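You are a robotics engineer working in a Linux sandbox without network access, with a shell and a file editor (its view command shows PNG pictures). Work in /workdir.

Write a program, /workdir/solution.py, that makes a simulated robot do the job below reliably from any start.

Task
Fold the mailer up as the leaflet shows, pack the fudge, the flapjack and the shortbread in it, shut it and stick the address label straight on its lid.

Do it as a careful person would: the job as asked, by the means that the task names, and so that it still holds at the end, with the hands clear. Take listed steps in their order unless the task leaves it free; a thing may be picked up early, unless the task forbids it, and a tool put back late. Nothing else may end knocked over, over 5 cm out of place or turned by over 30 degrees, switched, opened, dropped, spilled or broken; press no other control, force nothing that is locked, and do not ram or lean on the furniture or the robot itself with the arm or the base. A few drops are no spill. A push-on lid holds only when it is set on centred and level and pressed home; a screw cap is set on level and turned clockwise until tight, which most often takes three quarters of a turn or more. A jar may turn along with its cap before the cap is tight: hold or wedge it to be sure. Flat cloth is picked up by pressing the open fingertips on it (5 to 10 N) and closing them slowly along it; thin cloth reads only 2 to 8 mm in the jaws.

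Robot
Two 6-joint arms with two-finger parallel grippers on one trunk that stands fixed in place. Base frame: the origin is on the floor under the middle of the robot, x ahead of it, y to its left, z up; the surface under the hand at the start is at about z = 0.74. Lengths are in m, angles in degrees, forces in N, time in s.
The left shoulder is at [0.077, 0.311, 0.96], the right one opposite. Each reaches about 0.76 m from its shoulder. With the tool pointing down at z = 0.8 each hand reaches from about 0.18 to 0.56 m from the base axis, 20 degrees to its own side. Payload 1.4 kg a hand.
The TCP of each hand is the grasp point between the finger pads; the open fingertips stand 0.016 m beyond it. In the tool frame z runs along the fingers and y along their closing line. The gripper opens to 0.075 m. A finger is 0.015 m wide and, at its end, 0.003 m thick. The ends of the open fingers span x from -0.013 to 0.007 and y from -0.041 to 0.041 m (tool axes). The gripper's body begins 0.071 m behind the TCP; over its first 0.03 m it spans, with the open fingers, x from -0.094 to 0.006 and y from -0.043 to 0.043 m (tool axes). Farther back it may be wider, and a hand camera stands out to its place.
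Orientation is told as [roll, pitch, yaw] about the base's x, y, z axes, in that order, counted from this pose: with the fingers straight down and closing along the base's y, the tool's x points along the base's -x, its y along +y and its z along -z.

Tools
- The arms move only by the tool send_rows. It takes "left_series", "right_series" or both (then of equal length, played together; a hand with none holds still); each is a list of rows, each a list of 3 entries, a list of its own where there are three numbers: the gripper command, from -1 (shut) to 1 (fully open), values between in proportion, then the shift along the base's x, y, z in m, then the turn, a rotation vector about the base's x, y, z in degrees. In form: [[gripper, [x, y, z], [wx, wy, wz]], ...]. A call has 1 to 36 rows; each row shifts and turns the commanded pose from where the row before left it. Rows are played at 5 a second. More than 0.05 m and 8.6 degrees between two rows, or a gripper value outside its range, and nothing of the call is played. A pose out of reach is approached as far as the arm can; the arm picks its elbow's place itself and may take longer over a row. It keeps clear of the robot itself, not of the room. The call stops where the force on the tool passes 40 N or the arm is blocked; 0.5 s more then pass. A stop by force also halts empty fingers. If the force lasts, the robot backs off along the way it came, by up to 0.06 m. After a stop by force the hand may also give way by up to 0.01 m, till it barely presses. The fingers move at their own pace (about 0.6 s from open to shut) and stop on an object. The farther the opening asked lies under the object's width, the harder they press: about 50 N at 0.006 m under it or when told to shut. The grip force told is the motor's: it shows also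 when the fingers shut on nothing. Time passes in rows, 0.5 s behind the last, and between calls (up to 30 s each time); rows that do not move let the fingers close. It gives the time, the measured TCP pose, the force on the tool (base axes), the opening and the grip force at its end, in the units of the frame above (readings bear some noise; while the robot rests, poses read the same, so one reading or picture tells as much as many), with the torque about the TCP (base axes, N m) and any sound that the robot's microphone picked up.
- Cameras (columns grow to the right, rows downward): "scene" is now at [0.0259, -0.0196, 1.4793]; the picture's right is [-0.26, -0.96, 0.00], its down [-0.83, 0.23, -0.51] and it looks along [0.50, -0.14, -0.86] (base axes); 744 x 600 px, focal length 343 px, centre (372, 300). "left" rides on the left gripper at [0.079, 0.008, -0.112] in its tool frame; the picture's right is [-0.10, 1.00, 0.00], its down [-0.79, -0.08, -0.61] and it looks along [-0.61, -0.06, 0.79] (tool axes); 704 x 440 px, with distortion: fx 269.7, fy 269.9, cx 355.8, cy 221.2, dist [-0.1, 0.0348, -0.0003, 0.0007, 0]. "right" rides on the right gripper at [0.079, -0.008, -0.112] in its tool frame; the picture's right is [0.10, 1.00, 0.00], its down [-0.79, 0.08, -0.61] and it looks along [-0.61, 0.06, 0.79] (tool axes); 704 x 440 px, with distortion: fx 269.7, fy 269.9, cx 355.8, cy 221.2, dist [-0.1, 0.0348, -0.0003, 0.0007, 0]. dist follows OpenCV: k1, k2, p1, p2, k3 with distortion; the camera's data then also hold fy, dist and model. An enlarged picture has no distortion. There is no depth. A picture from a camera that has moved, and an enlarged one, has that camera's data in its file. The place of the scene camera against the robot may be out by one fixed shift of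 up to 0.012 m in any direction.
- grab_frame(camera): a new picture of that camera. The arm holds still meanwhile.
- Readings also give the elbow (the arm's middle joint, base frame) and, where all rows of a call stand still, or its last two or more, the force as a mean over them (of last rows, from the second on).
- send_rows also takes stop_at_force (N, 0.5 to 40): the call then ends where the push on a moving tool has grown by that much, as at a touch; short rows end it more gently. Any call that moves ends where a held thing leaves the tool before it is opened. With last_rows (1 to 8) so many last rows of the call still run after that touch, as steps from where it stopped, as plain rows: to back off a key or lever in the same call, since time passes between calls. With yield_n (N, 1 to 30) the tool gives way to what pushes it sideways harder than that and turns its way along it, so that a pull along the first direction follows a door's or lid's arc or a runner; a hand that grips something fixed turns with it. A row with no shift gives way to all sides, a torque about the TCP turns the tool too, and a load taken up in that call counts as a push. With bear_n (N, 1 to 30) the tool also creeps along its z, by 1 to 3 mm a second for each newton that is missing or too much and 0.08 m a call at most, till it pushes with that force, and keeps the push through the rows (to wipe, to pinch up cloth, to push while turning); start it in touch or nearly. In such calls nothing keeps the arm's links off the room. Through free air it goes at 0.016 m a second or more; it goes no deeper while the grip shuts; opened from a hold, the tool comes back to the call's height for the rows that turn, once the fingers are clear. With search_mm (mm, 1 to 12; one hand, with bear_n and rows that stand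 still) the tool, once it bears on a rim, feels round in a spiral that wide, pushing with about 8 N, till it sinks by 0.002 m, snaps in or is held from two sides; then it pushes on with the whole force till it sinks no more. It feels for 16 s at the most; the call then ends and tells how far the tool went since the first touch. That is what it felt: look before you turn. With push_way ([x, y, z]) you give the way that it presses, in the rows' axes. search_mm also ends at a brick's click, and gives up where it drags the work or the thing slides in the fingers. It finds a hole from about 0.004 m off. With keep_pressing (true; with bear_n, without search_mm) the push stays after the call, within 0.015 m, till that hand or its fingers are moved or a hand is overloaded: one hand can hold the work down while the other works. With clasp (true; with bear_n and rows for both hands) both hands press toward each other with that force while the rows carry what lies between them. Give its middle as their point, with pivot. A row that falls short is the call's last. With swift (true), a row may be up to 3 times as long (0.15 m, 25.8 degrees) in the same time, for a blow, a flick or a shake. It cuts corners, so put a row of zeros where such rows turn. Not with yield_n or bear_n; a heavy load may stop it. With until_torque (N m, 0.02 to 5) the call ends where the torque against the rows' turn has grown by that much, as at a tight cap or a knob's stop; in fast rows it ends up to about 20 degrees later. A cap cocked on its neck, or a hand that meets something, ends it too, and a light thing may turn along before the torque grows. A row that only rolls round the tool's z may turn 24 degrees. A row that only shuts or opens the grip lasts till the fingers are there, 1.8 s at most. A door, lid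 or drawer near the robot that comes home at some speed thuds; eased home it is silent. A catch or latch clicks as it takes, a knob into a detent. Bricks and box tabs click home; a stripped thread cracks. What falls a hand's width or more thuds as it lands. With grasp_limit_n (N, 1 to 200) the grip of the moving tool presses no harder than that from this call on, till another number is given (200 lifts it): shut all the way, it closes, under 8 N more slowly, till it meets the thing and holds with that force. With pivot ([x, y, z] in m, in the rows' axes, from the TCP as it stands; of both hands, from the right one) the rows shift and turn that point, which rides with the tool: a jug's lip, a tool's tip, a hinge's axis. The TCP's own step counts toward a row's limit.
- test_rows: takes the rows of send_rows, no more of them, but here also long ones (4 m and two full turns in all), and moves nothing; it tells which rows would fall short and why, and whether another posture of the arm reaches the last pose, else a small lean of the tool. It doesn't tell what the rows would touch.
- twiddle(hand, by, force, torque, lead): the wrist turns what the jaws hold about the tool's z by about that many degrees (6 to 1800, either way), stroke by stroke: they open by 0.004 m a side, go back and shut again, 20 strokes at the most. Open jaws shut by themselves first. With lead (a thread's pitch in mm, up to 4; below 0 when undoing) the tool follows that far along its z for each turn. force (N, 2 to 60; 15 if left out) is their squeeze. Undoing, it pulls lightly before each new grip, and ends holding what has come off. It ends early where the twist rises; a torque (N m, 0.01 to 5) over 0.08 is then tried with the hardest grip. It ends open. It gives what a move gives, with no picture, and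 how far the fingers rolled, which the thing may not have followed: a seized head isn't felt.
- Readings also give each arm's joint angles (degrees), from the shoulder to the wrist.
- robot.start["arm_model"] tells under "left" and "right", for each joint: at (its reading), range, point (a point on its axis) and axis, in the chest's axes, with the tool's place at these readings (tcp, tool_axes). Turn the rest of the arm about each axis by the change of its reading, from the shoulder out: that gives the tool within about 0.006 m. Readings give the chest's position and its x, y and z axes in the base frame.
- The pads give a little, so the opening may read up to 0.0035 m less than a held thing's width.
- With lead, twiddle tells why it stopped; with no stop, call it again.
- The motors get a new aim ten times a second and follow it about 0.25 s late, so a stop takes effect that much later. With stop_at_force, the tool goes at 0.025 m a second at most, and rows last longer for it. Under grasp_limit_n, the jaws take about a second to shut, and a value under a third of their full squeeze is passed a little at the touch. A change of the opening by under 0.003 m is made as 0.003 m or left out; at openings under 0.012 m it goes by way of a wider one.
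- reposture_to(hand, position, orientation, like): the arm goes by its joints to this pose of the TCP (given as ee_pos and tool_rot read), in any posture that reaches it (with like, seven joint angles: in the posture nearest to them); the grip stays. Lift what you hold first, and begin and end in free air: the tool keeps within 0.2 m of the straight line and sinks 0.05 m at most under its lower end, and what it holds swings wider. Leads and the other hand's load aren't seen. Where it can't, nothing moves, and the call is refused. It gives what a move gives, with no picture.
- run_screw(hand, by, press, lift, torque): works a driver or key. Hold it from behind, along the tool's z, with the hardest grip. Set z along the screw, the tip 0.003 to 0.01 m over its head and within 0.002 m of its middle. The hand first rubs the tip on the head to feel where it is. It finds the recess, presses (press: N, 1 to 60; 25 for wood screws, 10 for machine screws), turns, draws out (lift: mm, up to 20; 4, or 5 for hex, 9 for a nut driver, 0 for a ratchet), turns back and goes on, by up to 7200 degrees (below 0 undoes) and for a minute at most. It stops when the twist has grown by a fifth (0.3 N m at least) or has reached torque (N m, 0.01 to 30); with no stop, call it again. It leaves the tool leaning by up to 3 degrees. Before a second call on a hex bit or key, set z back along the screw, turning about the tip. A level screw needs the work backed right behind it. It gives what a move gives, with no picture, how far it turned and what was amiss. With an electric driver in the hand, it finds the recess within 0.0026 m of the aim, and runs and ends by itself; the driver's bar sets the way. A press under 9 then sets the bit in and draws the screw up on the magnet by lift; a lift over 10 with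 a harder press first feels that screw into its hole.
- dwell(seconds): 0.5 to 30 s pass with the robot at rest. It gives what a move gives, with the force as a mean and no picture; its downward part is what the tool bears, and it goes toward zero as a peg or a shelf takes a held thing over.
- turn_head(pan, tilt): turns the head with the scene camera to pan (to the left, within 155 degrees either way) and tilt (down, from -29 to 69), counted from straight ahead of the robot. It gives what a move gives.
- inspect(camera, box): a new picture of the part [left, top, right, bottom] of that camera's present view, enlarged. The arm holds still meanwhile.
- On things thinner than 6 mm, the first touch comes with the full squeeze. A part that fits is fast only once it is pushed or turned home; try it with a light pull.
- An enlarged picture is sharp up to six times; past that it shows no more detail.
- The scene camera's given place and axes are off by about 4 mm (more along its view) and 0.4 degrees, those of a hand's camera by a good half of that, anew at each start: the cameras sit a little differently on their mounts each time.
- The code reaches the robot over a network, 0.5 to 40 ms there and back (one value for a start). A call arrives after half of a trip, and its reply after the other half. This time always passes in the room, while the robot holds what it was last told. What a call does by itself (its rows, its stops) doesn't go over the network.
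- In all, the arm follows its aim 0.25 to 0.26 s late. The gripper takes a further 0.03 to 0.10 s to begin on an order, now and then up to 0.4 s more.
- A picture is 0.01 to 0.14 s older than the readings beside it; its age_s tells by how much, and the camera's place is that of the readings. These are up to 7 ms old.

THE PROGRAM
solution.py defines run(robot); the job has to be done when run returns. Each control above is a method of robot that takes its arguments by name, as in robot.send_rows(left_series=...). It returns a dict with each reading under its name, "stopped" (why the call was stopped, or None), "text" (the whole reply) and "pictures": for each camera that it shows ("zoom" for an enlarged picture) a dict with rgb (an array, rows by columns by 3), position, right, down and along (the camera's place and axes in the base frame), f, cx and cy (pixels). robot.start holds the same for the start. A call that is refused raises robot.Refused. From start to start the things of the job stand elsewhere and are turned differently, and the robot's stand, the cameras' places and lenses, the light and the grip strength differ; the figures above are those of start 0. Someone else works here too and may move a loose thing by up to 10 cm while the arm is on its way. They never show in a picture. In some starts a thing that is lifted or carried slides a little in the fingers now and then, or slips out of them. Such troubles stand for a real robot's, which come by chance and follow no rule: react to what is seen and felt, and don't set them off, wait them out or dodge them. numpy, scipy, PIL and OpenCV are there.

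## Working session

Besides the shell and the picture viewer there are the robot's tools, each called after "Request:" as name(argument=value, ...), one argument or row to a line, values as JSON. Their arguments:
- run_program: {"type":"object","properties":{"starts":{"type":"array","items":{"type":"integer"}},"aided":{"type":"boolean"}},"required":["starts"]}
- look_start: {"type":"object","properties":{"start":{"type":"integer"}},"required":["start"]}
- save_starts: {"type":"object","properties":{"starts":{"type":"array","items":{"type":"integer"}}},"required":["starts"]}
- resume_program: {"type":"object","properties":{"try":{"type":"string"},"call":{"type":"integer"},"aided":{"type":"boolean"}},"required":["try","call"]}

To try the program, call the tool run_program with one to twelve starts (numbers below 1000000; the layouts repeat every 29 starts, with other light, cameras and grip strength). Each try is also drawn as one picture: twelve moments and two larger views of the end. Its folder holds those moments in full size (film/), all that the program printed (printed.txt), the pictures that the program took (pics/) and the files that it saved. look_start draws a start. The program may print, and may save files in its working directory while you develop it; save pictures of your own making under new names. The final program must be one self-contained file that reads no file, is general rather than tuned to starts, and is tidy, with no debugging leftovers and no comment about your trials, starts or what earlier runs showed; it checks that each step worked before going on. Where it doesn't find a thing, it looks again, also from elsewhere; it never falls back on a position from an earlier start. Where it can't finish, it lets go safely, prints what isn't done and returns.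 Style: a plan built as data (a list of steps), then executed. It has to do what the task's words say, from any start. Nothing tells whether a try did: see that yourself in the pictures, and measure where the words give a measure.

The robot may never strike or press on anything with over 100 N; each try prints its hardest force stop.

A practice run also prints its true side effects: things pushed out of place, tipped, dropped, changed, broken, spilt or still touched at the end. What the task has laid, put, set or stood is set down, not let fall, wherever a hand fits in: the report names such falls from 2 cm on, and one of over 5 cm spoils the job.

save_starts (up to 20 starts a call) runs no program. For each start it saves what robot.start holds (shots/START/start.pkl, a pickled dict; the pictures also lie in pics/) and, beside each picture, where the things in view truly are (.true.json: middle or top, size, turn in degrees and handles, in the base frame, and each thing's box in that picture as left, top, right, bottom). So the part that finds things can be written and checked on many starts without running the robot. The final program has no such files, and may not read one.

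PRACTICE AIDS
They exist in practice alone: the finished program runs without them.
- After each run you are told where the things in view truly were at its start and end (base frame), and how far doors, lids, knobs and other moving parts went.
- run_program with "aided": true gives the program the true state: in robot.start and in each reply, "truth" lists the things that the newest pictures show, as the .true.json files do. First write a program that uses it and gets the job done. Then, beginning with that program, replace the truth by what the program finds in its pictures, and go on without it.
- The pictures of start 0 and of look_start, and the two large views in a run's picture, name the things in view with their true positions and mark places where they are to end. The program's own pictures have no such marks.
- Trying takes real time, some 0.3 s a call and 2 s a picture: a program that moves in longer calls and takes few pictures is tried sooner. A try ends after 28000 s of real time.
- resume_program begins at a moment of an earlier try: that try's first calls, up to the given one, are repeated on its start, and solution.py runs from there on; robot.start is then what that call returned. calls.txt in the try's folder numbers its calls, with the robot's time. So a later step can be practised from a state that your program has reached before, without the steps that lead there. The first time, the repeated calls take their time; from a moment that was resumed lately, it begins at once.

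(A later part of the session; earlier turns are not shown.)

Request:
run_program(
  starts=[15,16,17,3,8,10,11,19],
  aided=true,
)

```text
start 15: the program ran to its end; ended at 675 s after 397 calls; force stops 0; side effects: none; picture: runs/101_start15/film.png
truly, at the start (base frame, m): mailer middle [0.335, -0.14, 0.741], turned -68.0 degrees; fudge middle [0.307, 0.24, 0.756], turned -99.0 degrees; mailer inside top [0.339, -0.138, 0.743], turned -68.0 degrees; flapjack middle [0.394, 0.231, 0.756], turned -96.0 degrees; shortbread middle [0.48, 0.221, 0.756], turned -93.0 degrees; address label middle [0.329, -0.49, 0.815], turned -80.0 degrees; mailer left inner wall middle [0.257, 0.053, 0.741], turned to 0.0 degrees (shut 90.0, open 0.0); mailer left wall top middle [0.271, 0.019, 0.741], turned to 0.0 degrees (shut 90.0, open 0.0); mailer left back ear middle [0.377, 0.01, 0.741], turned to 0.0 degrees (shut 90.0, open 0.0); mailer left outer wall middle [0.286, -0.016, 0.741], turned to 0.0 degrees (shut 90.0, open 0.0); home bakes board middle [0.394, 0.231, 0.744], turned -96.0 degrees; mailer left lid wing middle [0.47, 0.037, 0.741], turned to 0.0 degrees (shut 90.0, open 0.0); mailer front wall middle [0.247, -0.175, 0.741], turned to 0.0 degrees (shut 90.0, open 0.0); mailer left front ear middle [0.202, -0.061, 0.741], turned to -0.0 degrees (shut 90.0, open 0.0); mailer right front ear middle [0.294, -0.289, 0.741], turned to -0.0 degrees (shut 90.0, open 0.0); mailer back wall middle [0.425, -0.103, 0.741], turned to -0.0 degrees (shut 90.0, open 0.0)
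truly, at the end (base frame, m): mailer middle [0.438, -0.037, 0.741], turned -92.0 degrees; mailer inside top [0.442, -0.037, 0.743], turned -92.0 degrees; shortbread middle [0.441, -0.039, 0.751], turned -1.0 degrees; address label middle [0.433, -0.06, 0.81], turned -91.0 degrees; label feeder middle [0.367, -0.483, 0.777], turned -80.0 degrees; orange t-shirt middle [0.321, 0.461, 0.751], its own corners (two of the hem, then the upper outer ends) [[0.44, 0.485, 0.753], [0.438, 0.42, 0.749], [0.352, 0.391, 0.749], [0.353, 0.534, 0.751]], the middle of its top edge [0.446, 0.464, 0.748], 27% lying open; home bakes board middle [0.394, 0.231, 0.744], turned -96.0 degrees; mailer right wall top middle [0.435, -0.132, 0.81], turned to 91.2 degrees (shut 90.0, open 0.0); mailer right front ear middle [0.401, -0.131, 0.775], turned to 89.5 degrees (shut 90.0, open 0.0); mailer right outer wall middle [0.435, -0.136, 0.776], turned to 89.6 degrees (shut 90.0, open 0.0); mailer right lid wing middle [0.436, -0.125, 0.782], turned to 88.1 degrees (shut 90.0, open 0.0); mailer right inner wall middle [0.435, -0.129, 0.776], turned to 89.1 degrees (shut 90.0, open 0.0); mailer left wall top middle [0.441, 0.058, 0.811], turned to 86.0 degrees (shut 90.0, open 0.0); mailer left front ear middle [0.407, 0.059, 0.775], turned to 89.5 degrees (shut 90.0, open 0.0); mailer left outer wall middle [0.441, 0.061, 0.776], turned to 89.6 degrees (shut 90.0, open 0.0); mailer left inner wall middle [0.441, 0.054, 0.777], turned to 93.9 degrees (shut 90.0, open 0.0)
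truly, parts that move: mailer left inner wall turns from 90 (shut) to 0 (open) degrees: 0 at the start, 0 to 111.2 on the way, 93.9 at the end; mailer left wall top turns from 90 (shut) to 0 (open) degrees: 0 at the start, 0 to 98.3 on the way, 86 at the end; mailer left back ear turns from 90 (shut) to 0 (open) degrees: 0 at the start, -48.6 to 140.2 on the way, 89.6 at the end; mailer left outer wall turns from 90 (shut) to 0 (open) degrees: 0 at the start, -2.1 to 90.3 on the way, 89.6 at the end; mailer left lid wing turns from 90 (shut) to 0 (open) degrees: 0 at the start, 0 to 91.8 on the way, 88.6 at the end; mailer front wall turns from 90 (shut) to 0 (open) degrees: 0 at the start, -42.6 to 91.6 on the way, 89.3 at the end; mailer left front ear turns from 90 (shut) to 0 (open) degrees: -0 at the start, -0 to 141.8 on the way, 89.5 at the end; mailer right front ear turns from 90 (shut) to 0 (open) degrees: -0 at the start, -0 to 145.7 on the way, 89.5 at the end
The label lies 1.8 degrees off straight.

start 16: the program ran to its end; ended at 717 s after 419 calls; force stops 0; side effects: none; picture: runs/101_start16/film.png
truly, at the start (base frame, m): mailer middle [0.325, 0.014, 0.741], turned -120.0 degrees; fudge middle [0.275, 0.421, 0.756], turned -94.0 degrees; mailer inside top [0.329, 0.012, 0.743], turned -120.0 degrees; flapjack middle [0.362, 0.419, 0.756], turned -91.0 degrees; shortbread middle [0.449, 0.417, 0.756], turned -88.0 degrees; address label middle [0.327, -0.28, 0.815], turned -55.0 degrees; label feeder middle [0.358, -0.258, 0.777], turned -55.0 degrees; mailer left front ear middle [0.305, 0.167, 0.741], turned to -0.0 degrees (shut 90.0, open 0.0); mailer left inner wall middle [0.43, 0.194, 0.741], turned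 to 0.0 degrees (shut 90.0, open 0.0); mailer left wall top middle [0.411, 0.161, 0.741], turned to 0.0 degrees (shut 90.0, open 0.0); mailer left outer wall middle [0.392, 0.129, 0.741], turned to 0.0 degrees (shut 90.0, open 0.0); home bakes board middle [0.362, 0.419, 0.744], turned -91.0 degrees; mailer front wall middle [0.243, 0.061, 0.741], turned to 0.0 degrees (shut 90.0, open 0.0); mailer right inner wall middle [0.221, -0.167, 0.741], turned to 0.0 degrees (shut 90.0, open 0.0); mailer right lid wing middle [0.434, -0.18, 0.741], turned to 0.0 degrees (shut 90.0, open 0.0); mailer right back ear middle [0.346, -0.14, 0.741], turned to 0.0 degrees (shut 90.0, open 0.0)
truly, at the end (base frame, m): mailer middle [0.452, -0.023, 0.741], turned -90.0 degrees; mailer inside top [0.456, -0.023, 0.743], turned -90.0 degrees; shortbread middle [0.456, -0.024, 0.751], turned 0.0 degrees; address label middle [0.452, -0.044, 0.81], turned -90.0 degrees; label feeder middle [0.358, -0.258, 0.777], turned -55.0 degrees; home bakes board middle [0.362, 0.419, 0.744], turned -91.0 degrees; mailer right wall top middle [0.453, -0.118, 0.811], turned to 87.7 degrees (shut 90.0, open 0.0); mailer right front ear middle [0.418, -0.118, 0.775], turned to 89.5 degrees (shut 90.0, open 0.0); orange t-shirt middle [0.271, 0.611, 0.751], its own corners (two of the hem, then the upper outer ends) [[0.39, 0.635, 0.753], [0.388, 0.57, 0.749], [0.302, 0.541, 0.749], [0.303, 0.684, 0.751]], the middle of its top edge [0.396, 0.614, 0.748], 27% lying open; mailer right outer wall middle [0.453, -0.122, 0.776], turned to 89.6 degrees (shut 90.0, open 0.0); mailer right inner wall middle [0.453, -0.115, 0.777], turned to 92.7 degrees (shut 90.0, open 0.0); mailer right lid wing middle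 [0.453, -0.111, 0.782], turned to 88.1 degrees (shut 90.0, open 0.0); mailer left wall top middle [0.451, 0.072, 0.811], turned to 82.5 degrees (shut 90.0, open 0.0); mailer left front ear middle [0.417, 0.072, 0.775], turned to 89.6 degrees (shut 90.0, open 0.0); mailer left outer wall middle [0.451, 0.075, 0.776], turned to 89.7 degrees (shut 90.0, open 0.0); mailer left inner wall middle [0.451, 0.068, 0.777], turned to 97.1 degrees (shut 90.0, open 0.0)
truly, parts that move: mailer left front ear turns from 90 (shut) to 0 (open) degrees: -0 at the start, -0 to 134.3 on the way, 89.6 at the end; mailer left inner wall turns from 90 (shut) to 0 (open) degrees: 0 at the start, 0 to 110 on the way, 97.1 at the end; mailer left wall top turns from 90 (shut) to 0 (open) degrees: 0 at the start, 0 to 98.1 on the way, 82.5 at the end; mailer left outer wall turns from 90 (shut) to 0 (open) degrees: 0 at the start, -1.8 to 90.3 on the way, 89.7 at the end; mailer front wall turns from 90 (shut) to 0 (open) degrees: 0 at the start, -37.2 to 95.6 on the way, 89.2 at the end; mailer right inner wall turns from 90 (shut) to 0 (open) degrees: 0 at the start, 0 to 110.9 on the way, 92.7 at the end; mailer right lid wing turns from 90 (shut) to 0 (open) degrees: 0 at the start, 0 to 96.6 on the way, 88.1 at the end; mailer right back ear turns from 90 (shut) to 0 (open) degrees: 0 at the start, -21.3 to 143.3 on the way, 89.6 at the end
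The label lies 1.2 degrees off straight.

start 17: the program ran to its end; ended at 724 s after 434 calls; force stops 0; side effects: none; picture: runs/101_start17/film.png
truly, at the start (base frame, m): mailer middle [0.357, 0.038, 0.741], turned -105.0 degrees; fudge middle [0.573, 0.343, 0.756], turned 74.0 degrees; mailer inside top [0.361, 0.037, 0.743], turned -105.0 degrees; flapjack middle [0.488, 0.363, 0.756], turned 77.0 degrees; shortbread middle [0.403, 0.382, 0.756], turned 80.0 degrees; address label middle [0.39, -0.333, 0.815], turned -91.0 degrees; label feeder middle [0.428, -0.334, 0.777], turned -91.0 degrees; mailer left front ear middle [0.298, 0.181, 0.741], turned to -0.0 degrees (shut 90.0, open 0.0); mailer left inner wall middle [0.412, 0.239, 0.741], turned to 0.0 degrees (shut 90.0, open 0.0); mailer left wall top middle [0.402, 0.203, 0.741], turned to 0.0 degrees (shut 90.0, open 0.0); mailer left outer wall middle [0.392, 0.166, 0.741], turned to 0.0 degrees (shut 90.0, open 0.0); mailer front wall middle [0.265, 0.063, 0.741], turned to 0.0 degrees (shut 90.0, open 0.0); home bakes board middle [0.488, 0.363, 0.744], turned 77.0 degrees; mailer left back ear middle [0.481, 0.132, 0.741], turned to 0.0 degrees (shut 90.0, open 0.0); mailer right inner wall middle [0.303, -0.163, 0.741], turned to 0.0 degrees (shut 90.0, open 0.0); mailer right wall top middle [0.313, -0.127, 0.741], turned to 0.0 degrees (shut 90.0, open 0.0)
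truly, at the end (base frame, m): mailer middle [0.477, -0.028, 0.741], turned -88.0 degrees; shortbread middle [0.474, -0.029, 0.751], turned 1.0 degrees; address label middle [0.481, -0.048, 0.81], turned -89.0 degrees; label feeder middle [0.428, -0.334, 0.777], turned -91.0 degrees; home bakes board middle [0.488, 0.363, 0.744], turned 77.0 degrees; orange t-shirt middle [0.321, 0.561, 0.751], its own corners (two of the hem, then the upper outer ends) [[0.44, 0.585, 0.753], [0.438, 0.52, 0.749], [0.352, 0.491, 0.749], [0.353, 0.634, 0.751]], the middle of its top edge [0.446, 0.564, 0.748], 27% lying open; mailer right wall top middle [0.48, -0.123, 0.811], turned to 85.6 degrees (shut 90.0, open 0.0); mailer right front ear middle [0.446, -0.124, 0.775], turned to 89.5 degrees (shut 90.0, open 0.0); mailer right outer wall middle [0.48, -0.126, 0.776], turned to 89.7 degrees (shut 90.0, open 0.0); mailer right inner wall middle [0.48, -0.12, 0.777], turned to 94.7 degrees (shut 90.0, open 0.0); mailer right lid wing middle [0.481, -0.115, 0.782], turned to 88.2 degrees (shut 90.0, open 0.0); mailer left wall top middle [0.474, 0.067, 0.811], turned to 82.0 degrees (shut 90.0, open 0.0); mailer left front ear middle [0.44, 0.066, 0.775], turned to 89.5 degrees (shut 90.0, open 0.0); mailer left outer wall middle [0.474, 0.071, 0.776], turned to 89.7 degrees (shut 90.0, open 0.0); mailer left inner wall middle [0.474, 0.064, 0.777], turned to 97.3 degrees (shut 90.0, open 0.0); mailer left lid wing middle [0.475, 0.06, 0.782], turned to 89.2 degrees (shut 90.0, open 0.0)
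truly, parts that move: mailer left front ear turns from 90 (shut) to 0 (open) degrees: -0 at the start, -0 to 136.8 on the way, 89.5 at the end; mailer left inner wall turns from 90 (shut) to 0 (open) degrees: 0 at the start, 0 to 110.2 on the way, 97.3 at the end; mailer left wall top turns from 90 (shut) to 0 (open) degrees: 0 at the start, -0.1 to 98.7 on the way, 82 at the end; mailer left outer wall turns from 90 (shut) to 0 (open) degrees: 0 at the start, -1.5 to 90.2 on the way, 89.7 at the end; mailer front wall turns from 90 (shut) to 0 (open) degrees: 0 at the start, -36.1 to 91.6 on the way, 89.2 at the end; mailer left back ear turns from 90 (shut) to 0 (open) degrees: 0 at the start, -51.6 to 145.1 on the way, 89.6 at the end; mailer right inner wall turns from 90 (shut) to 0 (open) degrees: 0 at the start, -0.2 to 102.1 on the way, 94.7 at the end; mailer right wall top turns from 90 (shut) to 0 (open) degrees: 0 at the start, -0.1 to 99.5 on the way, 85.6 at the end
Trying to tuck in the flap and shut the lid: the flap does not go in behind the front wall.
The label lies 0.8 degrees off straight.

start 3: the program ran to its end; ended at 669 s after 391 calls; force stops 0; side effects: none; picture: runs/101_start3/film.png
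truly, at the start (base frame, m): mailer middle [0.343, -0.025, 0.741], turned -63.0 degrees; fudge middle [0.314, 0.377, 0.756], turned -116.0 degrees; mailer inside top [0.346, -0.023, 0.743], turned -63.0 degrees; flapjack middle [0.394, 0.344, 0.756], turned -113.0 degrees; shortbread middle [0.475, 0.311, 0.756], turned -110.0 degrees; address label middle [0.383, -0.383, 0.815], turned -89.0 degrees; mailer front wall middle [0.257, -0.068, 0.741], turned to 0.0 degrees (shut 90.0, open 0.0); mailer right front ear middle [0.313, -0.177, 0.741], turned to -0.0 degrees (shut 90.0, open 0.0); mailer right outer wall middle [0.402, -0.143, 0.741], turned to 0.0 degrees (shut 90.0, open 0.0); mailer right wall top middle [0.419, -0.177, 0.741], turned to 0.0 degrees (shut 90.0, open 0.0); mailer back wall middle [0.429, 0.019, 0.741], turned to -0.0 degrees (shut 90.0, open 0.0); mailer right back ear middle [0.482, -0.092, 0.741], turned to 0.0 degrees (shut 90.0, open 0.0); mailer right inner wall middle [0.436, -0.211, 0.741], turned to 0.0 degrees (shut 90.0, open 0.0); mailer left front ear middle [0.203, 0.042, 0.741], turned to -0.0 degrees (shut 90.0, open 0.0); mailer left outer wall middle [0.283, 0.094, 0.741], turned to 0.0 degrees (shut 90.0, open 0.0); mailer left inner wall middle [0.249, 0.161, 0.741], turned to 0.0 degrees (shut 90.0, open 0.0)
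truly, at the end (base frame, m): mailer middle [0.443, -0.025, 0.741], turned -88.0 degrees; shortbread middle [0.442, -0.027, 0.751], turned -177.0 degrees; address label middle [0.443, -0.049, 0.81], turned -86.0 degrees; label feeder middle [0.421, -0.382, 0.777], turned -89.0 degrees; home bakes board middle [0.394, 0.344, 0.744], turned -113.0 degrees; orange t-shirt middle [0.321, 0.561, 0.751], its own corners (two of the hem, then the upper outer ends) [[0.44, 0.585, 0.753], [0.438, 0.52, 0.749], [0.352, 0.491, 0.749], [0.353, 0.634, 0.751]], the middle of its top edge [0.446, 0.564, 0.748], 27% lying open; mailer right wall top middle [0.446, -0.121, 0.811], turned to 83.3 degrees (shut 90.0, open 0.0); mailer right front ear middle [0.412, -0.122, 0.775], turned to 89.6 degrees (shut 90.0, open 0.0); mailer right outer wall middle [0.446, -0.124, 0.776], turned to 89.7 degrees (shut 90.0, open 0.0); mailer right inner wall middle [0.446, -0.117, 0.777], turned to 97.1 degrees (shut 90.0, open 0.0); mailer right lid wing middle [0.447, -0.113, 0.782], turned to 88.1 degrees (shut 90.0, open 0.0); mailer left wall top middle [0.44, 0.07, 0.811], turned to 82.6 degrees (shut 90.0, open 0.0); mailer left front ear middle [0.406, 0.069, 0.775], turned to 89.6 degrees (shut 90.0, open 0.0); mailer left outer wall middle [0.44, 0.073, 0.776], turned to 89.7 degrees (shut 90.0, open 0.0); mailer left inner wall middle [0.44, 0.066, 0.777], turned to 97.0 degrees (shut 90.0, open 0.0); mailer left lid wing middle [0.441, 0.062, 0.782], turned to 89.0 degrees (shut 90.0, open 0.0)
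truly, parts that move: mailer front wall turns from 90 (shut) to 0 (open) degrees: 0 at the start, -36.8 to 98 on the way, 89.2 at the end; mailer right front ear turns from 90 (shut) to 0 (open) degrees: -0 at the start, -0.1 to 143.6 on the way, 89.6 at the end; mailer right outer wall turns from 90 (shut) to 0 (open) degrees: 0 at the start, -1.6 to 90.3 on the way, 89.7 at the end; mailer right wall top turns from 90 (shut) to 0 (open) degrees: 0 at the start, -0.1 to 99.5 on the way, 83.3 at the end; mailer back wall turns from 90 (shut) to 0 (open) degrees: -0 at the start, -0.1 to 151.1 on the way, 91.1 at the end; mailer right back ear turns from 90 (shut) to 0 (open) degrees: 0 at the start, -21.4 to 143.4 on the way, 89.6 at the end; mailer right inner wall turns from 90 (shut) to 0 (open) degrees: 0 at the start, 0 to 107.5 on the way, 97.1 at the end; mailer left front ear turns from 90 (shut) to 0 (open) degrees: -0 at the start, -0 to 141.4 on the way, 89.6 at the end
The label lies 2.2 degrees off straight.

start 8: the program ran to its end; ended at 676 s after 395 calls; force stops 0; side effects: none; picture: runs/101_start8/film.png
truly, at the start (base frame, m): mailer middle [0.342, -0.012, 0.741], turned -87.0 degrees; fudge middle [0.237, 0.314, 0.756], turned -86.0 degrees; mailer inside top [0.346, -0.012, 0.743], turned -87.0 degrees; flapjack middle [0.323, 0.325, 0.756], turned -83.0 degrees; shortbread middle [0.409, 0.336, 0.756], turned -80.0 degrees; address label middle [0.349, -0.407, 0.815], turned -64.0 degrees; mailer right outer wall middle [0.35, -0.145, 0.741], turned to 0.0 degrees (shut 90.0, open 0.0); mailer right front ear middle [0.255, -0.14, 0.741], turned to -0.0 degrees (shut 90.0, open 0.0); mailer front wall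 middle [0.247, -0.018, 0.741], turned to 0.0 degrees (shut 90.0, open 0.0); mailer right wall top middle [0.353, -0.183, 0.741], turned to 0.0 degrees (shut 90.0, open 0.0); mailer left inner wall middle [0.33, 0.195, 0.741], turned to 0.0 degrees (shut 90.0, open 0.0); mailer left wall top middle [0.332, 0.158, 0.741], turned to 0.0 degrees (shut 90.0, open 0.0); mailer right back ear middle [0.444, -0.129, 0.741], turned to 0.0 degrees (shut 90.0, open 0.0); mailer left outer wall middle [0.335, 0.12, 0.741], turned to 0.0 degrees (shut 90.0, open 0.0); mailer right inner wall middle [0.355, -0.22, 0.741], turned to 0.0 degrees (shut 90.0, open 0.0); mailer back wall middle [0.438, -0.007, 0.741], turned to -0.0 degrees (shut 90.0, open 0.0)
truly, at the end (base frame, m): mailer middle [0.449, -0.03, 0.741], turned -90.0 degrees; shortbread middle [0.453, -0.029, 0.751], turned 0.0 degrees; address label middle [0.45, -0.05, 0.81], turned -89.0 degrees; label feeder middle [0.383, -0.391, 0.777], turned -64.0 degrees; home bakes board middle [0.323, 0.325, 0.744], turned -83.0 degrees; orange t-shirt middle [0.32, 0.511, 0.751], its own corners (two of the hem, then the upper outer ends) [[0.44, 0.535, 0.753], [0.438, 0.47, 0.749], [0.352, 0.441, 0.749], [0.353, 0.584, 0.751]], the middle of its top edge [0.445, 0.514, 0.748], 27% lying open; mailer right wall top middle [0.45, -0.125, 0.811], turned to 86.7 degrees (shut 90.0, open 0.0); mailer right front ear middle [0.415, -0.125, 0.775], turned to 89.5 degrees (shut 90.0, open 0.0); mailer right outer wall middle [0.45, -0.128, 0.776], turned to 89.6 degrees (shut 90.0, open 0.0); mailer right inner wall middle [0.45, -0.122, 0.777], turned to 93.7 degrees (shut 90.0, open 0.0); mailer right lid wing middle [0.451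, -0.117, 0.782], turned to 88.1 degrees (shut 90.0, open 0.0); mailer right back ear middle [0.483, -0.125, 0.774], turned to 89.6 degrees (shut 90.0, open 0.0); mailer left wall top middle [0.449, 0.066, 0.811], turned to 82.5 degrees (shut 90.0, open 0.0); mailer left front ear middle [0.415, 0.065, 0.775], turned to 89.6 degrees (shut 90.0, open 0.0); mailer left outer wall middle [0.449, 0.069, 0.776], turned to 89.7 degrees (shut 90.0, open 0.0); mailer left inner wall middle [0.449, 0.062, 0.777], turned to 97.4 degrees (shut 90.0, open 0.0)
truly, parts that move: mailer right outer wall turns from 90 (shut) to 0 (open) degrees: 0 at the start, -1.7 to 90.4 on the way, 89.6 at the end; mailer right front ear turns from 90 (shut) to 0 (open) degrees: -0 at the start, -0 to 144.3 on the way, 89.5 at the end; mailer front wall turns from 90 (shut) to 0 (open) degrees: 0 at the start, -35.2 to 91.1 on the way, 89.3 at the end; mailer right wall top turns from 90 (shut) to 0 (open) degrees: 0 at the start, -0.1 to 99.6 on the way, 86.7 at the end; mailer left inner wall turns from 90 (shut) to 0 (open) degrees: 0 at the start, 0 to 110.9 on the way, 97.4 at the end; mailer left wall top turns from 90 (shut) to 0 (open) degrees: 0 at the start, 0 to 98.9 on the way, 82.5 at the end; mailer right back ear turns from 90 (shut) to 0 (open) degrees: 0 at the start, -22.3 to 145.8 on the way, 89.6 at the end; mailer left outer wall turns from 90 (shut) to 0 (open) degrees: 0 at the start, -1.6 to 90.3 on the way, 89.7 at the end
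The label lies 0.9 degrees off straight.

start 10: the program ran to its end; ended at 441 s after 216 calls; force stops 1, the hardest at 40 N; side effects: none; picture: runs/101_start10/film.png
truly, at the start (base frame, m): mailer middle [0.353, 0.026, 0.741], turned -94.0 degrees; fudge middle [0.323, 0.333, 0.756], turned -92.0 degrees; mailer inside top [0.357, 0.026, 0.743], turned -94.0 degrees; flapjack middle [0.41, 0.334, 0.756], turned -89.0 degrees; shortbread middle [0.497, 0.336, 0.756], turned -86.0 degrees; address label middle [0.333, -0.325, 0.815], turned -107.0 degrees; mailer front wall middle [0.258, 0.032, 0.741], turned to 0.0 degrees (shut 90.0, open 0.0); mailer right front ear middle [0.25, -0.09, 0.741], turned to -0.0 degrees (shut 90.0, open 0.0); mailer right outer wall middle [0.344, -0.107, 0.741], turned to 0.0 degrees (shut 90.0, open 0.0); mailer right wall top middle [0.341, -0.145, 0.741], turned to 0.0 degrees (shut 90.0, open 0.0); mailer left front ear middle [0.267, 0.155, 0.741], turned to -0.0 degrees (shut 90.0, open 0.0); mailer back wall middle [0.449, 0.019, 0.741], turned to -0.0 degrees (shut 90.0, open 0.0); mailer right inner wall middle [0.339, -0.182, 0.741], turned to 0.0 degrees (shut 90.0, open 0.0); mailer right back ear middle [0.439, -0.103, 0.741], turned to 0.0 degrees (shut 90.0, open 0.0); orange t-shirt middle [0.321, 0.561, 0.751], its own corners (two of the hem, then the upper outer ends) [[0.44, 0.585, 0.753], [0.438, 0.52, 0.749], [0.352, 0.491, 0.749], [0.353, 0.634, 0.751]], the middle of its top edge [0.446, 0.564, 0.748], 27% lying open; mailer left outer wall middle [0.362, 0.159, 0.741], turned to 0.0 degrees (shut 90.0, open 0.0)
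truly, at the end (base frame, m): mailer middle [0.275, 0.134, 0.808], turned -91.0 degrees; fudge middle [0.323, 0.333, 0.756], turned -92.0 degrees; mailer inside top [0.276, 0.134, 0.804], turned -91.0 degrees; flapjack middle [0.41, 0.334, 0.756], turned -89.0 degrees; shortbread middle [0.497, 0.336, 0.756], turned -86.0 degrees; address label middle [0.333, -0.325, 0.815], turned -107.0 degrees; mailer left front ear middle [0.321, 0.23, 0.87], turned to 81.2 degrees (shut 90.0, open 0.0); mailer left wall top middle [0.334, 0.276, 0.811], turned to 35.2 degrees (shut 90.0, open 0.0); mailer left outer wall middle [0.304, 0.254, 0.811], turned to 49.8 degrees (shut 90.0, open 0.0); mailer left inner wall middle [0.353, 0.246, 0.809], turned to 66.4 degrees (shut 90.0, open 0.0); label feeder middle [0.37, -0.336, 0.777], turned -107.0 degrees; mailer left back ear middle [0.309, 0.231, 0.776], turned to 87.1 degrees (shut 90.0, open 0.0); mailer front wall middle [0.304, 0.131, 0.889], turned to 52.7 degrees (shut 90.0, open 0.0); home bakes board middle [0.41, 0.334, 0.744], turned -89.0 degrees; mailer left lid wing middle [0.405, 0.246, 0.749], turned to 0.2 degrees (shut 90.0, open 0.0); orange t-shirt middle [0.321, 0.561, 0.751], its own corners (two of the hem, then the upper outer ends) [[0.44, 0.585, 0.753], [0.438, 0.52, 0.749], [0.352, 0.491, 0.749], [0.353, 0.634, 0.751]], the middle of its top edge [0.446, 0.564, 0.748], 27% lying open
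truly, parts that move: mailer front wall turns from 90 (shut) to 0 (open) degrees: 0 at the start, -36.5 to 91.6 on the way, 52.7 at the end; mailer right front ear turns from 90 (shut) to 0 (open) degrees: -0 at the start, -0 to 50.5 on the way, 28.4 at the end; mailer right outer wall turns from 90 (shut) to 0 (open) degrees: 0 at the start, -3 to 2.4 on the way, -1.8 at the end; mailer right wall top turns from 90 (shut) to 0 (open) degrees: 0 at the start, -1.7 to 3.3 on the way, 0.3 at the end; mailer left front ear turns from 90 (shut) to 0 (open) degrees: -0 at the start, -0 to 141.1 on the way, 81.2 at the end; mailer back wall turns from 90 (shut) to 0 (open) degrees: -0 at the start, -0.1 to 150.5 on the way, 91.8 at the end; mailer right inner wall turns from 90 (shut) to 0 (open) degrees: 0 at the start, -1 to 0.7 on the way, -0.9 at the end; mailer right back ear turns from 90 (shut) to 0 (open) degrees: 0 at the start, -19.9 to 3.3 on the way, 0.7 at the end
Trying to roll in the left wall: the tabs have not clicked into their slots.
Trying to roll in the left wall: the arm was stopped: stopped in row 4 (right hand): the force on the tool passed its limit at 40 N (the readings are from after the stop); the commanded pose is now the measured one.
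Trying to roll in the left wall: the front wall is not firmly in the jaws.

start 11: the program ran to its end; ended at 652 s after 386 calls; force stops 0; side effects: none; picture: runs/101_start11/film.png
truly, at the start (base frame, m): mailer middle [0.342, -0.106, 0.741], turned -85.0 degrees; fudge middle [0.335, 0.254, 0.756], turned -86.0 degrees; mailer inside top [0.346, -0.106, 0.743], turned -85.0 degrees; flapjack middle [0.422, 0.264, 0.756], turned -83.0 degrees; shortbread middle [0.508, 0.275, 0.756], turned -80.0 degrees; address label middle [0.362, -0.491, 0.815], turned -59.0 degrees; orange t-shirt middle [0.321, 0.461, 0.751], its own corners (two of the hem, then the upper outer ends) [[0.44, 0.485, 0.753], [0.438, 0.42, 0.749], [0.352, 0.391, 0.749], [0.353, 0.534, 0.751]], the middle of its top edge [0.446, 0.464, 0.748], 27% lying open; mailer front wall middle [0.246, -0.114, 0.741], turned to 0.0 degrees (shut 90.0, open 0.0); mailer right front ear middle [0.257, -0.236, 0.741], turned to -0.0 degrees (shut 90.0, open 0.0); mailer right outer wall middle [0.352, -0.239, 0.741], turned to 0.0 degrees (shut 90.0, open 0.0); mailer right wall top middle [0.355, -0.277, 0.741], turned to 0.0 degrees (shut 90.0, open 0.0); mailer back wall middle [0.438, -0.099, 0.741], turned to -0.0 degrees (shut 90.0, open 0.0); mailer right back ear middle [0.446, -0.221, 0.741], turned to 0.0 degrees (shut 90.0, open 0.0); mailer right inner wall middle [0.358, -0.314, 0.741], turned to 0.0 degrees (shut 90.0, open 0.0); mailer left front ear middle [0.237, 0.008, 0.741], turned to -0.0 degrees (shut 90.0, open 0.0); mailer left outer wall middle [0.331, 0.026, 0.741], turned to 0.0 degrees (shut 90.0, open 0.0)
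truly, at the end (base frame, m): mailer middle [0.452, -0.024, 0.741], turned -87.0 degrees; mailer inside top [0.456, -0.023, 0.743], turned -87.0 degrees; shortbread middle [0.46, -0.024, 0.751], turned 3.0 degrees; address label middle [0.454, -0.046, 0.81], turned -87.0 degrees; orange t-shirt middle [0.321, 0.461, 0.751], its own corners (two of the hem, then the upper outer ends) [[0.44, 0.485, 0.753], [0.438, 0.42, 0.749], [0.352, 0.391, 0.749], [0.353, 0.534, 0.751]], the middle of its top edge [0.446, 0.464, 0.748], 27% lying open; label feeder middle [0.394, -0.471, 0.777], turned -59.0 degrees; home bakes board middle [0.422, 0.264, 0.744], turned -83.0 degrees; mailer right wall top middle [0.457, -0.119, 0.811], turned to 83.6 degrees (shut 90.0, open 0.0); mailer right front ear middle [0.422, -0.12, 0.775], turned to 89.6 degrees (shut 90.0, open 0.0); mailer right outer wall middle [0.457, -0.122, 0.776], turned to 89.7 degrees (shut 90.0, open 0.0); mailer right inner wall middle [0.456, -0.115, 0.777], turned to 96.7 degrees (shut 90.0, open 0.0); mailer right lid wing middle [0.457, -0.111, 0.782], turned to 88.2 degrees (shut 90.0, open 0.0); mailer left wall top middle [0.448, 0.071, 0.811], turned to 86.5 degrees (shut 90.0, open 0.0); mailer left front ear middle [0.413, 0.07, 0.775], turned to 89.5 degrees (shut 90.0, open 0.0); mailer left outer wall middle [0.447, 0.075, 0.776], turned to 89.7 degrees (shut 90.0, open 0.0); mailer left inner wall middle [0.448, 0.068, 0.777], turned to 93.8 degrees (shut 90.0, open 0.0)
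truly, parts that move: mailer front wall turns from 90 (shut) to 0 (open) degrees: 0 at the start, -36.8 to 91.1 on the way, 89.2 at the end; mailer right front ear turns from 90 (shut) to 0 (open) degrees: -0 at the start, -0 to 143.4 on the way, 89.6 at the end; mailer right outer wall turns from 90 (shut) to 0 (open) degrees: 0 at the start, -1.8 to 90.4 on the way, 89.7 at the end; mailer right wall top turns from 90 (shut) to 0 (open) degrees: 0 at the start, -0.2 to 99.6 on the way, 83.6 at the end; mailer back wall turns from 90 (shut) to 0 (open) degrees: -0 at the start, -0.1 to 151.3 on the way, 91.1 at the end; mailer right back ear turns from 90 (shut) to 0 (open) degrees: 0 at the start, -21.7 to 147.3 on the way, 89.6 at the end; mailer right inner wall turns from 90 (shut) to 0 (open) degrees: 0 at the start, -0.1 to 102.2 on the way, 96.7 at the end; mailer left front ear turns from 90 (shut) to 0 (open) degrees: -0 at the start, -0 to 137.2 on the way, 89.5 at the end
The label lies 0.6 degrees off straight.

start 19: the program ran to its end; ended at 653 s after 389 calls; force stops 0; side effects: none; picture: runs/101_start19/film.png
truly, at the start (base frame, m): mailer middle [0.4, -0.084, 0.741], turned -85.0 degrees; fudge middle [0.374, 0.257, 0.756], turned -100.0 degrees; mailer inside top [0.404, -0.084, 0.743], turned -85.0 degrees; flapjack middle [0.46, 0.247, 0.756], turned -97.0 degrees; shortbread middle [0.547, 0.237, 0.756], turned -94.0 degrees; address label middle [0.432, -0.418, 0.815], turned -95.0 degrees; mailer right outer wall middle [0.412, -0.217, 0.741], turned to 0.0 degrees (shut 90.0, open 0.0); mailer right front ear middle [0.317, -0.215, 0.741], turned to -0.0 degrees (shut 90.0, open 0.0); orange t-shirt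 middle [0.371, 0.461, 0.751], its own corners (two of the hem, then the upper outer ends) [[0.49, 0.485, 0.753], [0.488, 0.42, 0.749], [0.402, 0.391, 0.749], [0.403, 0.534, 0.751]], the middle of its top edge [0.496, 0.464, 0.748], 27% lying open; mailer right wall top middle [0.416, -0.254, 0.741], turned to 0.0 degrees (shut 90.0, open 0.0); mailer right inner wall middle [0.42, -0.291, 0.741], turned to 0.0 degrees (shut 90.0, open 0.0); mailer front wall middle [0.304, -0.093, 0.741], turned to 0.0 degrees (shut 90.0, open 0.0); mailer right back ear middle [0.506, -0.197, 0.741], turned to 0.0 degrees (shut 90.0, open 0.0); mailer back wall middle [0.495, -0.075, 0.741], turned to -0.0 degrees (shut 90.0, open 0.0); label feeder middle [0.47, -0.422, 0.777], turned -95.0 degrees; mailer right lid wing middle [0.601, -0.178, 0.741], turned to 0.0 degrees (shut 90.0, open 0.0)
truly, at the end (base frame, m): mailer middle [0.446, -0.023, 0.741], turned -90.0 degrees; mailer inside top [0.45, -0.023, 0.743], turned -90.0 degrees; shortbread middle [0.449, -0.024, 0.751], turned 1.0 degrees; address label middle [0.449, -0.046, 0.81], turned -87.0 degrees; orange t-shirt middle [0.371, 0.461, 0.751], its own corners (two of the hem, then the upper outer ends) [[0.49, 0.485, 0.753], [0.488, 0.42, 0.749], [0.402, 0.391, 0.749], [0.403, 0.534, 0.751]], the middle of its top edge [0.496, 0.464, 0.748], 27% lying open; label feeder middle [0.47, -0.422, 0.777], turned -95.0 degrees; home bakes board middle [0.46, 0.247, 0.744], turned -97.0 degrees; mailer right wall top middle [0.446, -0.118, 0.811], turned to 83.6 degrees (shut 90.0, open 0.0); mailer right front ear middle [0.412, -0.118, 0.775], turned to 89.6 degrees (shut 90.0, open 0.0); mailer right outer wall middle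 [0.446, -0.121, 0.776], turned to 89.7 degrees (shut 90.0, open 0.0); mailer right inner wall middle [0.446, -0.115, 0.777], turned to 96.7 degrees (shut 90.0, open 0.0); mailer right lid wing middle [0.447, -0.111, 0.782], turned to 88.1 degrees (shut 90.0, open 0.0); mailer left wall top middle [0.445, 0.072, 0.811], turned to 89.3 degrees (shut 90.0, open 0.0); mailer left front ear middle [0.411, 0.072, 0.775], turned to 89.5 degrees (shut 90.0, open 0.0); mailer left outer wall middle [0.445, 0.076, 0.776], turned to 89.6 degrees (shut 90.0, open 0.0); mailer left inner wall middle [0.445, 0.069, 0.777], turned to 90.9 degrees (shut 90.0, open 0.0)
truly, parts that move: mailer right outer wall turns from 90 (shut) to 0 (open) degrees: 0 at the start, -1.7 to 90.4 on the way, 89.7 at the end; mailer right front ear turns from 90 (shut) to 0 (open) degrees: -0 at the start, -0 to 143.8 on the way, 89.6 at the end; mailer right wall top turns from 90 (shut) to 0 (open) degrees: 0 at the start, -0.2 to 99.6 on the way, 83.6 at the end; mailer right inner wall turns from 90 (shut) to 0 (open) degrees: 0 at the start, -0.1 to 102.8 on the way, 96.7 at the end; mailer front wall turns from 90 (shut) to 0 (open) degrees: 0 at the start, -36.1 to 91.5 on the way, 89.3 at the end; mailer right back ear turns from 90 (shut) to 0 (open) degrees: 0 at the start, -23.9 to 143.8 on the way, 89.6 at the end; mailer back wall turns from 90 (shut) to 0 (open) degrees: -0 at the start, -0.1 to 152.2 on the way, 91.1 at the end; mailer right lid wing turns from 90 (shut) to 0 (open) degrees: 0 at the start, 0 to 94.8 on the way, 88.1 at the end
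The label lies 2.5 degrees off straight.
```

```bash
cd /workdir; ./lc 101; ./lr2 101; awk '/saved 04/,0' runs/101_start10/log.txt | grep -av "park\|withdraw\|settle\|  zoom" | sed -E 's/LAB\([^)]*\)[^ ]* [^ ]* ?//; s/\]\[[^]]*\] F/] F/g; s/ t0//g; s/ +/ /g; s/(outer|top|inner|fear|bear|wing)R=-?[0-9]+ ?//g; s/outerL/oL/; s/topL/tL/; s/innerL/iL/; s/stops so far: 1, the hardest at 40 N//' | cut -c1-190 | head -60
```

```text
101_start11 36/53 36/54 43/67 50/79 52/91 52/100 [48/103 3.3,2.8] 52/107 [47/108 4.3,2.8] 58/110 [55/111 3.4,3.8] 63/110 [60/112 2.8,3.8] 68/110 [66/112 2.,3.8] 68/104 69/104 84/95 91/88 91/88 y-89 OK
101_start15 37/52 37/63 46/68 52/75 53/87 54/95 [50/97 3.3,2.8] 54/101 [49/102 4.3,2.8] 54/105 [47/107 5.3,2.8] 55/113 [51/114 4.7,3.8] 60/114 [56/116 3.5,4.8] 65/113 [62/115 2.,5.8] 68/112 [66/113 0.5,6.8] 68/103 68/103 87/92 91/88 91/88 y-92 OK
101_start16 35/53 35/56 43/70 49/80 51/93 51/100 [49/100 3.3,2.8] 51/107 [48/107 4.3,2.8] 53/113 [52/112 3.8,3.8] 58/114 [57/114 2.9,4.8] 64/114 [62/114 1.7,5.8] 68/112 [67/112 0.4,6.8] 68/104 69/104 85/95 91/88 91/88 y-90 OK
101_start17 35/54 34/54 41/68 45/77 46/88 47/98 [43/106 3.3,2.8] 54/104 [50/112 2.9,3.8] 59/104 [56/112 2.1,4.8] 59/105 [56/111 1.4,5.8] 59/106 [56/112 0.8,6.8] 59/106 [56/112 -0.,7.8] 59/106 [56/112 -0.9,8.8] 59/106 [56/113 -1.,9.] 59/106 [56/112 -1.,9.] 59/106 [56/112 -1.,9.] 59/106 [56/112 -1.,9.] 59/106 [56/112 -1.,9.] 59/106 [56/112 -1.,9.] 59/106 [56/112 -1.,9.] 59/106 y-90 FAIL
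      45/63 45/63 46/67 49/76 51/96 51/98 [46/105 3.3,2.8] 51/104 [45/111 4.3,2.8] 59/105 [55/110 2.9,3.8] 59/104 [56/109 2.5,3.8] 59/106 [57/111 2.3,4.8] 62/106 [60/111 1.7,5.8] 68/104 [65/110 1.1,6.8] 68/103 69/103 85/94 91/88 91/88 y-89 OK
101_start19 37/53 37/53 44/69 51/78 53/91 53/98 [51/99 3.3,2.8] 53/105 [50/105 4.3,2.8] 53/110 [47/110 5.3,2.8] 56/114 [53/114 4.1,3.8] 61/114 [59/115 3.,4.8] 67/114 [64/115 1.7,5.8] 67/105 68/104 85/94 91/88 91/88 y-91 OK
101_start3 36/52 36/62 45/66 51/74 53/84 53/92 [48/99 3.3,2.8] 53/99 [47/104 4.3,2.8] 53/103 [45/108 5.3,2.8] 59/108 [52/112 4.4,3.8] 64/106 [61/111 3.5,4.8] 69/106 [67/110 3.,4.8] 69/103 70/103 86/94 91/88 91/88 y-89 OK
101_start8 36/52 36/53 43/66 48/79 50/91 50/98 [47/99 3.3,2.8] 50/104 [46/104 4.3,2.8] 50/108 [43/108 5.3,2.8] 53/114 [49/113 4.4,3.8] 57/115 [55/115 3.3,4.8] 62/116 [61/115 2.,5.8] 66/114 [64/114 0.6,6.8] 66/105 66/105 80/98 91/88 91/88 y-91 OK
101_start10 N | l0 0w65 >14 >20 >25 >32 >40 | l14 14w65 >58 | l26 26w60 >89 = 46
101_start11 N | r0 0w65 >15 >20 >26 >33 >45 | r17 17w65 >62 | r28 28w62 >89 = 44
101_start15 N | r0 0w62 >15 >20 >26 >34 >42 | r12 12w65 >53 | r21 21w63 >63 | r29 35w54 >85 = 43
101_start16 N | r0 0w68 >13 >18 >23 >30 >50 | r19 20w63 >71 | r33 35w55 >96 = 48
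101_start17 N | r0 0w68 >13 >18 >24 >31 >43 | r16 16w66 >60 | r29 30w60 >89 = 44
101_start19 | r0 0w63 >15 >20 >26 >33 >45 | r17 17w65 >63 | r28 29w60 >89 = 44
101_start3 N | l0 0w64 >13 >18 >24 >31 >51 | l21 21w66 >76 | l36 41w52 >98 = 49
101_start8 N | l0 0w66 >14 >19 >25 >32 >39 | l14 14w66 >55 | l24 26w62 >69 | l33 38w55 >86 = 43
== saved 04 at call 107 189s M(375 22 0|-89) 
 fit (383.1 24.5|-88.5) front=44 back=90 bearL=-12 q0.64 
110 194s grip_front:1066 r [1.4 3.2 2.6] F[ 0 -3 0] w75.0/0 M(375 22 0|-89) front=45 back=90
111 197s grip_front:1067 r [-7.1 3.8 9.1] F[ 1 -3 3] w2.1/59 M(378 29 1|-89) front=91 back=84
112 198s grip_front:1072 r [-1.9 0.6 2.2] F[ 2 3 -1] w2.1/59 M(379 29 1|-89 t1) front=90 back=84
113 200s slide:1105 r [-8.4 6. 6.4] F[-1 1 0] w2.1/59 M(374 18 4|-89 t3) front=85 back=84
 fit (382.1 20.8|-88.6) front=90 back=82 lid=-2 bearL=-12 q0.61 
115 203s fold_ear:1203 l [-1.9 -0.8 0.4] F[-1 12 -3] w0.0/46 M(374 18 3|-89 t3) bearL=-12 front=85 
116 207s fold_ear:1204 l [1.4 2.9 3.7] F[-2 -3 2] w0.0/46 M(374 18 3|-89 t3) bearL=138 front=86 back=78
117 wait 4 M(374 18 3|-89 t3) bearL=138 front=86 back=78
118 213s fold_ear:1206 l [1.7 1.1 0.6] F[ 1 -5 2] w0.0/46 M(374 18 3|-89 t3) bearL=79 front=86
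119 214s fold_ear:1207 l [ 0.9 0.7 -2.2] F[ 1 2 -3] w0.0/45 M(374 17 3|-89 t3) front=86 bearL=79
120 217s draw_back_up:1214 l [-0.5 -4.1 -0.4] F[-5 -6 3] w42.1/0 M(374 17 3|-89 t3) bearL=79 front=86 back=78
121 218s draw_back_up:1215 l [ 1.7 -2.5 -0.3] F[-2 -2 -1] w2.1/59 M(375 19 4|-89 t3) bearL=90 front=85 back=78
122 220s draw_back_up:1216 l [ 6.9 -0.8 1.8] F[0 0 2] w2.1/59 M(377 15 5|-89 t1) bearL=89 front=88 back=92
123 221s draw_back_up:1217 l [ 5.3 -0.7 -1.2] F[-1 -1 0] w2.1/59 M(377 15 3|-89 t2) bearL=90 front=86 back=87
124 222s let_go:1098 l [ 4.4 -0.2 -1.3] F[ 2 -1 0] w29.9/0 M(377 15 3|-89 t2) bearL=79 front=86 back=87
125 223s let_go:1099 l [3.5 2.1 0.1] F[ 2 4 -2] w29.9/0 M(377 15 3|-89 t2) front=86 bearL=79 
126 228s fold_ear:1203 l [2.5 1.8 1.6] F[-2 0 2] w0.0/44 M(377 15 3|-89 t2) front=86 bearL=79 
127 231s fold_ear:1204 l [ 3.1 -4.7 1.4] F[-1 1 1] w0.0/44 M(380 12 3|-90 t1) fearL=141 bearL=79 front=87 back=86
128 wait 4 M(379 12 3|-90 t1) fearL=141 bearL=79 front=87 back=86
129 237s fold_ear:1206 l [ 0.8 1. -3.9] F[ 3 6 -4] w0.0/44 M(379 12 3|-90 t1) fearL=81 front=87 bearL=79
130 238s fold_ear:1207 l [ 1.4 -0.5 -3.7] F[ 1 -5 -3] w0.0/44 M(379 12 3|-90 t1) front=87 fearL=81 bearL=79
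 fit (387.5 15.2|-89.6) front=90 back=85 fearL=80 bearL=81 q0.60 fearL~10.0
== saved 05 at call 132 241s M(379 12 3|-90 t1) front=87 back=86 fearL=81
133 243s roll_side:1250 r [ 5.6 2.1 -0.1] F[0 1 4] w2.1/60 l [0.7 1.8 0.6] F[-2 3 2] w0.0/44 M(380 11 15|-91 t6) front=89 back=86
134 245s roll_side:1251 l [-5. -0.2 -1.6] F[-1 -1 0] w0.0/44 M(381 10 15|-91 t6) front=89 
135 247s roll_side:1252 l [-2.3 1. -4.8] F[ 1 3 -4] w0.0/44 r [-1. 4.8 4.7] F[ 2 -1 1] w2.1/59 M(384 18 3|-90 t1) iL=9 tL=10 front=88 oL=20 fearL=81 
136 251s roll_side:1257 l [ 5.4 -8.9 -6.5] F[-2 0 2] w62.3/0 r [-3.8 3.7 5.4] F[ 3 -1 1] w2.1/59 M(383 21 3|-90 t2) fearL=90 iL=46 tL=63 oL=90 front=87 bearL=90 back=82
137 252s roll_side:1258 l [ -1.2 -12.1 -4.5] F[-7 -1 6] w39.8/3 r [0.4 1. 3.5] F[ 4 -1 1] w2.1/59 M(380 17 3|-90 t1) fearL=90 iL=73 tL=67 oL=90 bearL=90 front=89 back=83
138 STOP stopped in row 7 (left hand): the held thing left the tool; the comman
138 254s roll_side:1259 l [ -8.1 -15.2 -1.5] F[0 0 1] w32.9/1 M(380 17 3|-90 t1) fearL=90 iL=92 oL=89 tL=70 bearL=89 front=89 back=83
139 256s latch:1274 l [ 1.1 -11.9 -3.8] F[1 1 1] w8.5/40 r [2.7 2.3 2.3] F[ 4 -1 2] w2.1/59 M(381 14 2|-90 t1) fearL=90 oL=90 iL=111 tL=69 bearL=90 front=90 
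140 258s latch:1278 l [ 1.1 -11.9 -3.8] F[1 1 0] w8.5/40 M(381 14 2|-90 t1) fearL=90 oL=90 iL=111 tL=69 bearL=90 front=90 
141 259s latch:1281 l [ 1.2 -11.7 -4.4] F[ 1 1 10] w8.5/40 M(381 14 2|-90 t1) fearL=90 oL=90 iL=111 tL=69 bearL=90 front=89 
142 260s latch:1281 l [ 1. -11.4 -4.3] F[ 0 -2 18] w8.5/40 M(381 14 2|-90 t1) fearL=90 oL=90 iL=111 tL=69 bearL=90 front=89 
143 262s latch:1281 l [ 2.1 -11.8 -4.3] F[ 0 0 24] w8.5/40 M(381 14 2|-90 t1) fearL=90 oL=90 iL=111 tL=69 bearL=90 front=89 
144 263s latch:1281 l [ 0.6 -14.7 -6.8] F[ 0 1 29] w8.5/40 M(381 14 2|-90 t1) fearL=90 oL=90 iL=111 tL=69 bearL=90 front=89 
145 264s latch:1282 l [ 1.9 -12.2 2.5] F[-2 -3 8] w8.5/40 M(381 14 2|-90 t1) fearL=90 oL=90 iL=111 tL=69 bearL=90 front=89 
146 265s latch:1285 l [ 2.4 -11.5 -3.6] F[-9 -2 0] w26.2/4 M(382 14 2|-90 t1) fearL=90 iL=103 oL=90 tL=61 bearL=90 front=89 back=83
147 267s latch:1274 l [-0.3 -9.2 -3.6] F[ 1 1 -1] w8.3/58 r [1.8 3.3 2.5] F[ 3 -1 2] w2.1/59 M(382 15 3|-90) fearL=90 oL=90 iL=116 tL=64 bearL=90 front=89 back=83
148 268s latch:1278 l [-0.4 -9.3 -3.6] F[ 0 0 -1] w8.7/20 M(382 16 3|-90) fearL=90 oL=90 iL=116 tL=64 bearL=90 front=89 back=83
149 270s latch:1281 l [ 1.3 -9.6 -5.8] F[1 1 8] w8.7/20 M(382 14 1|-90 t1) fearL=90 oL=90 iL=116 tL=64 bearL=90 front=89 back=83
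150 271s latch:1281 l [ 1.5 -9.6 -5.8] F[ 0 1 15] w8.7/20 M(382 14 1|-90 t1) fearL=90 oL=90 iL=116 tL=64 bearL=90 front=89 back=83
151 272s latch:1281 l [ 1.8 -9.9 -6. ] F[ 0 0 21] w8.7/21 M(382 14 1|-90 t1) fearL=90 oL=90 iL=115 tL=65 bearL=90 front=89 back=83
152 274s latch:1281 l [ 0.6 -11.8 -11.8] F[ 2 2 22] w9.0/17 M(382 14 1|-90 t1) fearL=90 oL=90 iL=112 tL=68 bearL=90 front=89 back=83
153 275s latch:1282 l [ 1.6 -9.9 0.6] F[-2 -4 5] w9.0/17 M(382 14 1|-90 t1) fearL=90 oL=90 iL=112 tL=68 bearL=90 front=89 back=83
154 276s latch:1285 l [ 3.5 -8.7 -6.2] F[-8 -1 -1] w24.6/3 M(383 12 1|-91) fearL=90 oL=90 iL=104 tL=62 bearL=90 front=89 back=83
155 278s latch:1274 l [ 0.6 -7.9 -4.6] F[ 1 1 -3] w8.3/59 r [2.3 3.7 2.2] F[2 0 1] w2.1/59 M(383 15 3|-90 t1) fearL=90 oL=90 iL=115 tL=65 bearL=90 front=89 back=83
156 279s latch:1278 l [ 0.4 -7.8 -4.6] F[ 1 1 -3] w9.0/13 M(383 15 3|-90 t1) fearL=90 oL=90 iL=115 tL=65 bearL=90 front=89 back=83
157 281s latch:1281 l [ 1. -9.6 -7.8] F[-1 -2 6] w9.0/12 M(381 15 1|-90) fearL=90 oL=90 iL=115 tL=64 bearL=90 front=89 back=83
158 282s latch:1281 l [ 1.7 -9.8 -8.5] F[-1 -1 13] w9.0/12 M(381 15 1|-90) fearL=90 oL=90 iL=115 tL=65 bearL=90 front=89 back=83
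159 283s latch:1281 l [ 2.2 -10.5 -13.9] F[ 1 1 17] w9.0/14 M(381 15 1|-90) fearL=90 oL=90 iL=110 tL=70 bearL=90 front=89 back=83
160 284s latch:1282 l [ 1.4 -10.3 -0.3] F[-3 -4 7] w9.0/13 M(381 15 1|-90) fearL=90 oL=90 iL=110 tL=70 bearL=90 front=89 back=83
161 286s latch:1285 l [ 3.8 -10. -7.5] F[-7 -2 1] w26.2/3 M(382 13 1|-90) fearL=90 oL=89 iL=106 tL=59 bearL=89 front=89 back=83
162 288s latch:1274 l [-0.3 -9.4 -6.3] F[ 4 2 -2] w8.3/58 r [2.3 2.2 1.7] F[ 1 -1 1] w2.1/59 M(381 16 3|-90 t1) fearL=90 oL=90 iL=116 tL=64 bearL=90 front=90 back=83
163 289s latch:1278 l [-0.7 -9.1 -6.1] F[ 2 2 -1] w9.0/15 M(381 16 3|-90 t1) fearL=90 oL=90 iL=116 tL=64 bearL=90 front=90 back=83
164 291s latch:1281 l [ 1.3 -10.5 -9.6] F[1 0 5] w9.0/15 M(380 14 1|-90) fearL=90 oL=90 iL=116 tL=64 bearL=90 front=89 back=83
165 292s latch:1281 l [ 2.6 -11.1 -9.8] F[ 1 2 13] w9.0/16 M(380 14 1|-90) fearL=90 oL=90 iL=116 tL=64 bearL=90 front=89 back=83
166 293s latch:1281 l [ 2.9 -11.1 -10.4] F[ 0 1 18] w9.0/15 M(380 14 1|-90) fearL=90 oL=90 iL=115 tL=65 bearL=90 front=89 back=83
```

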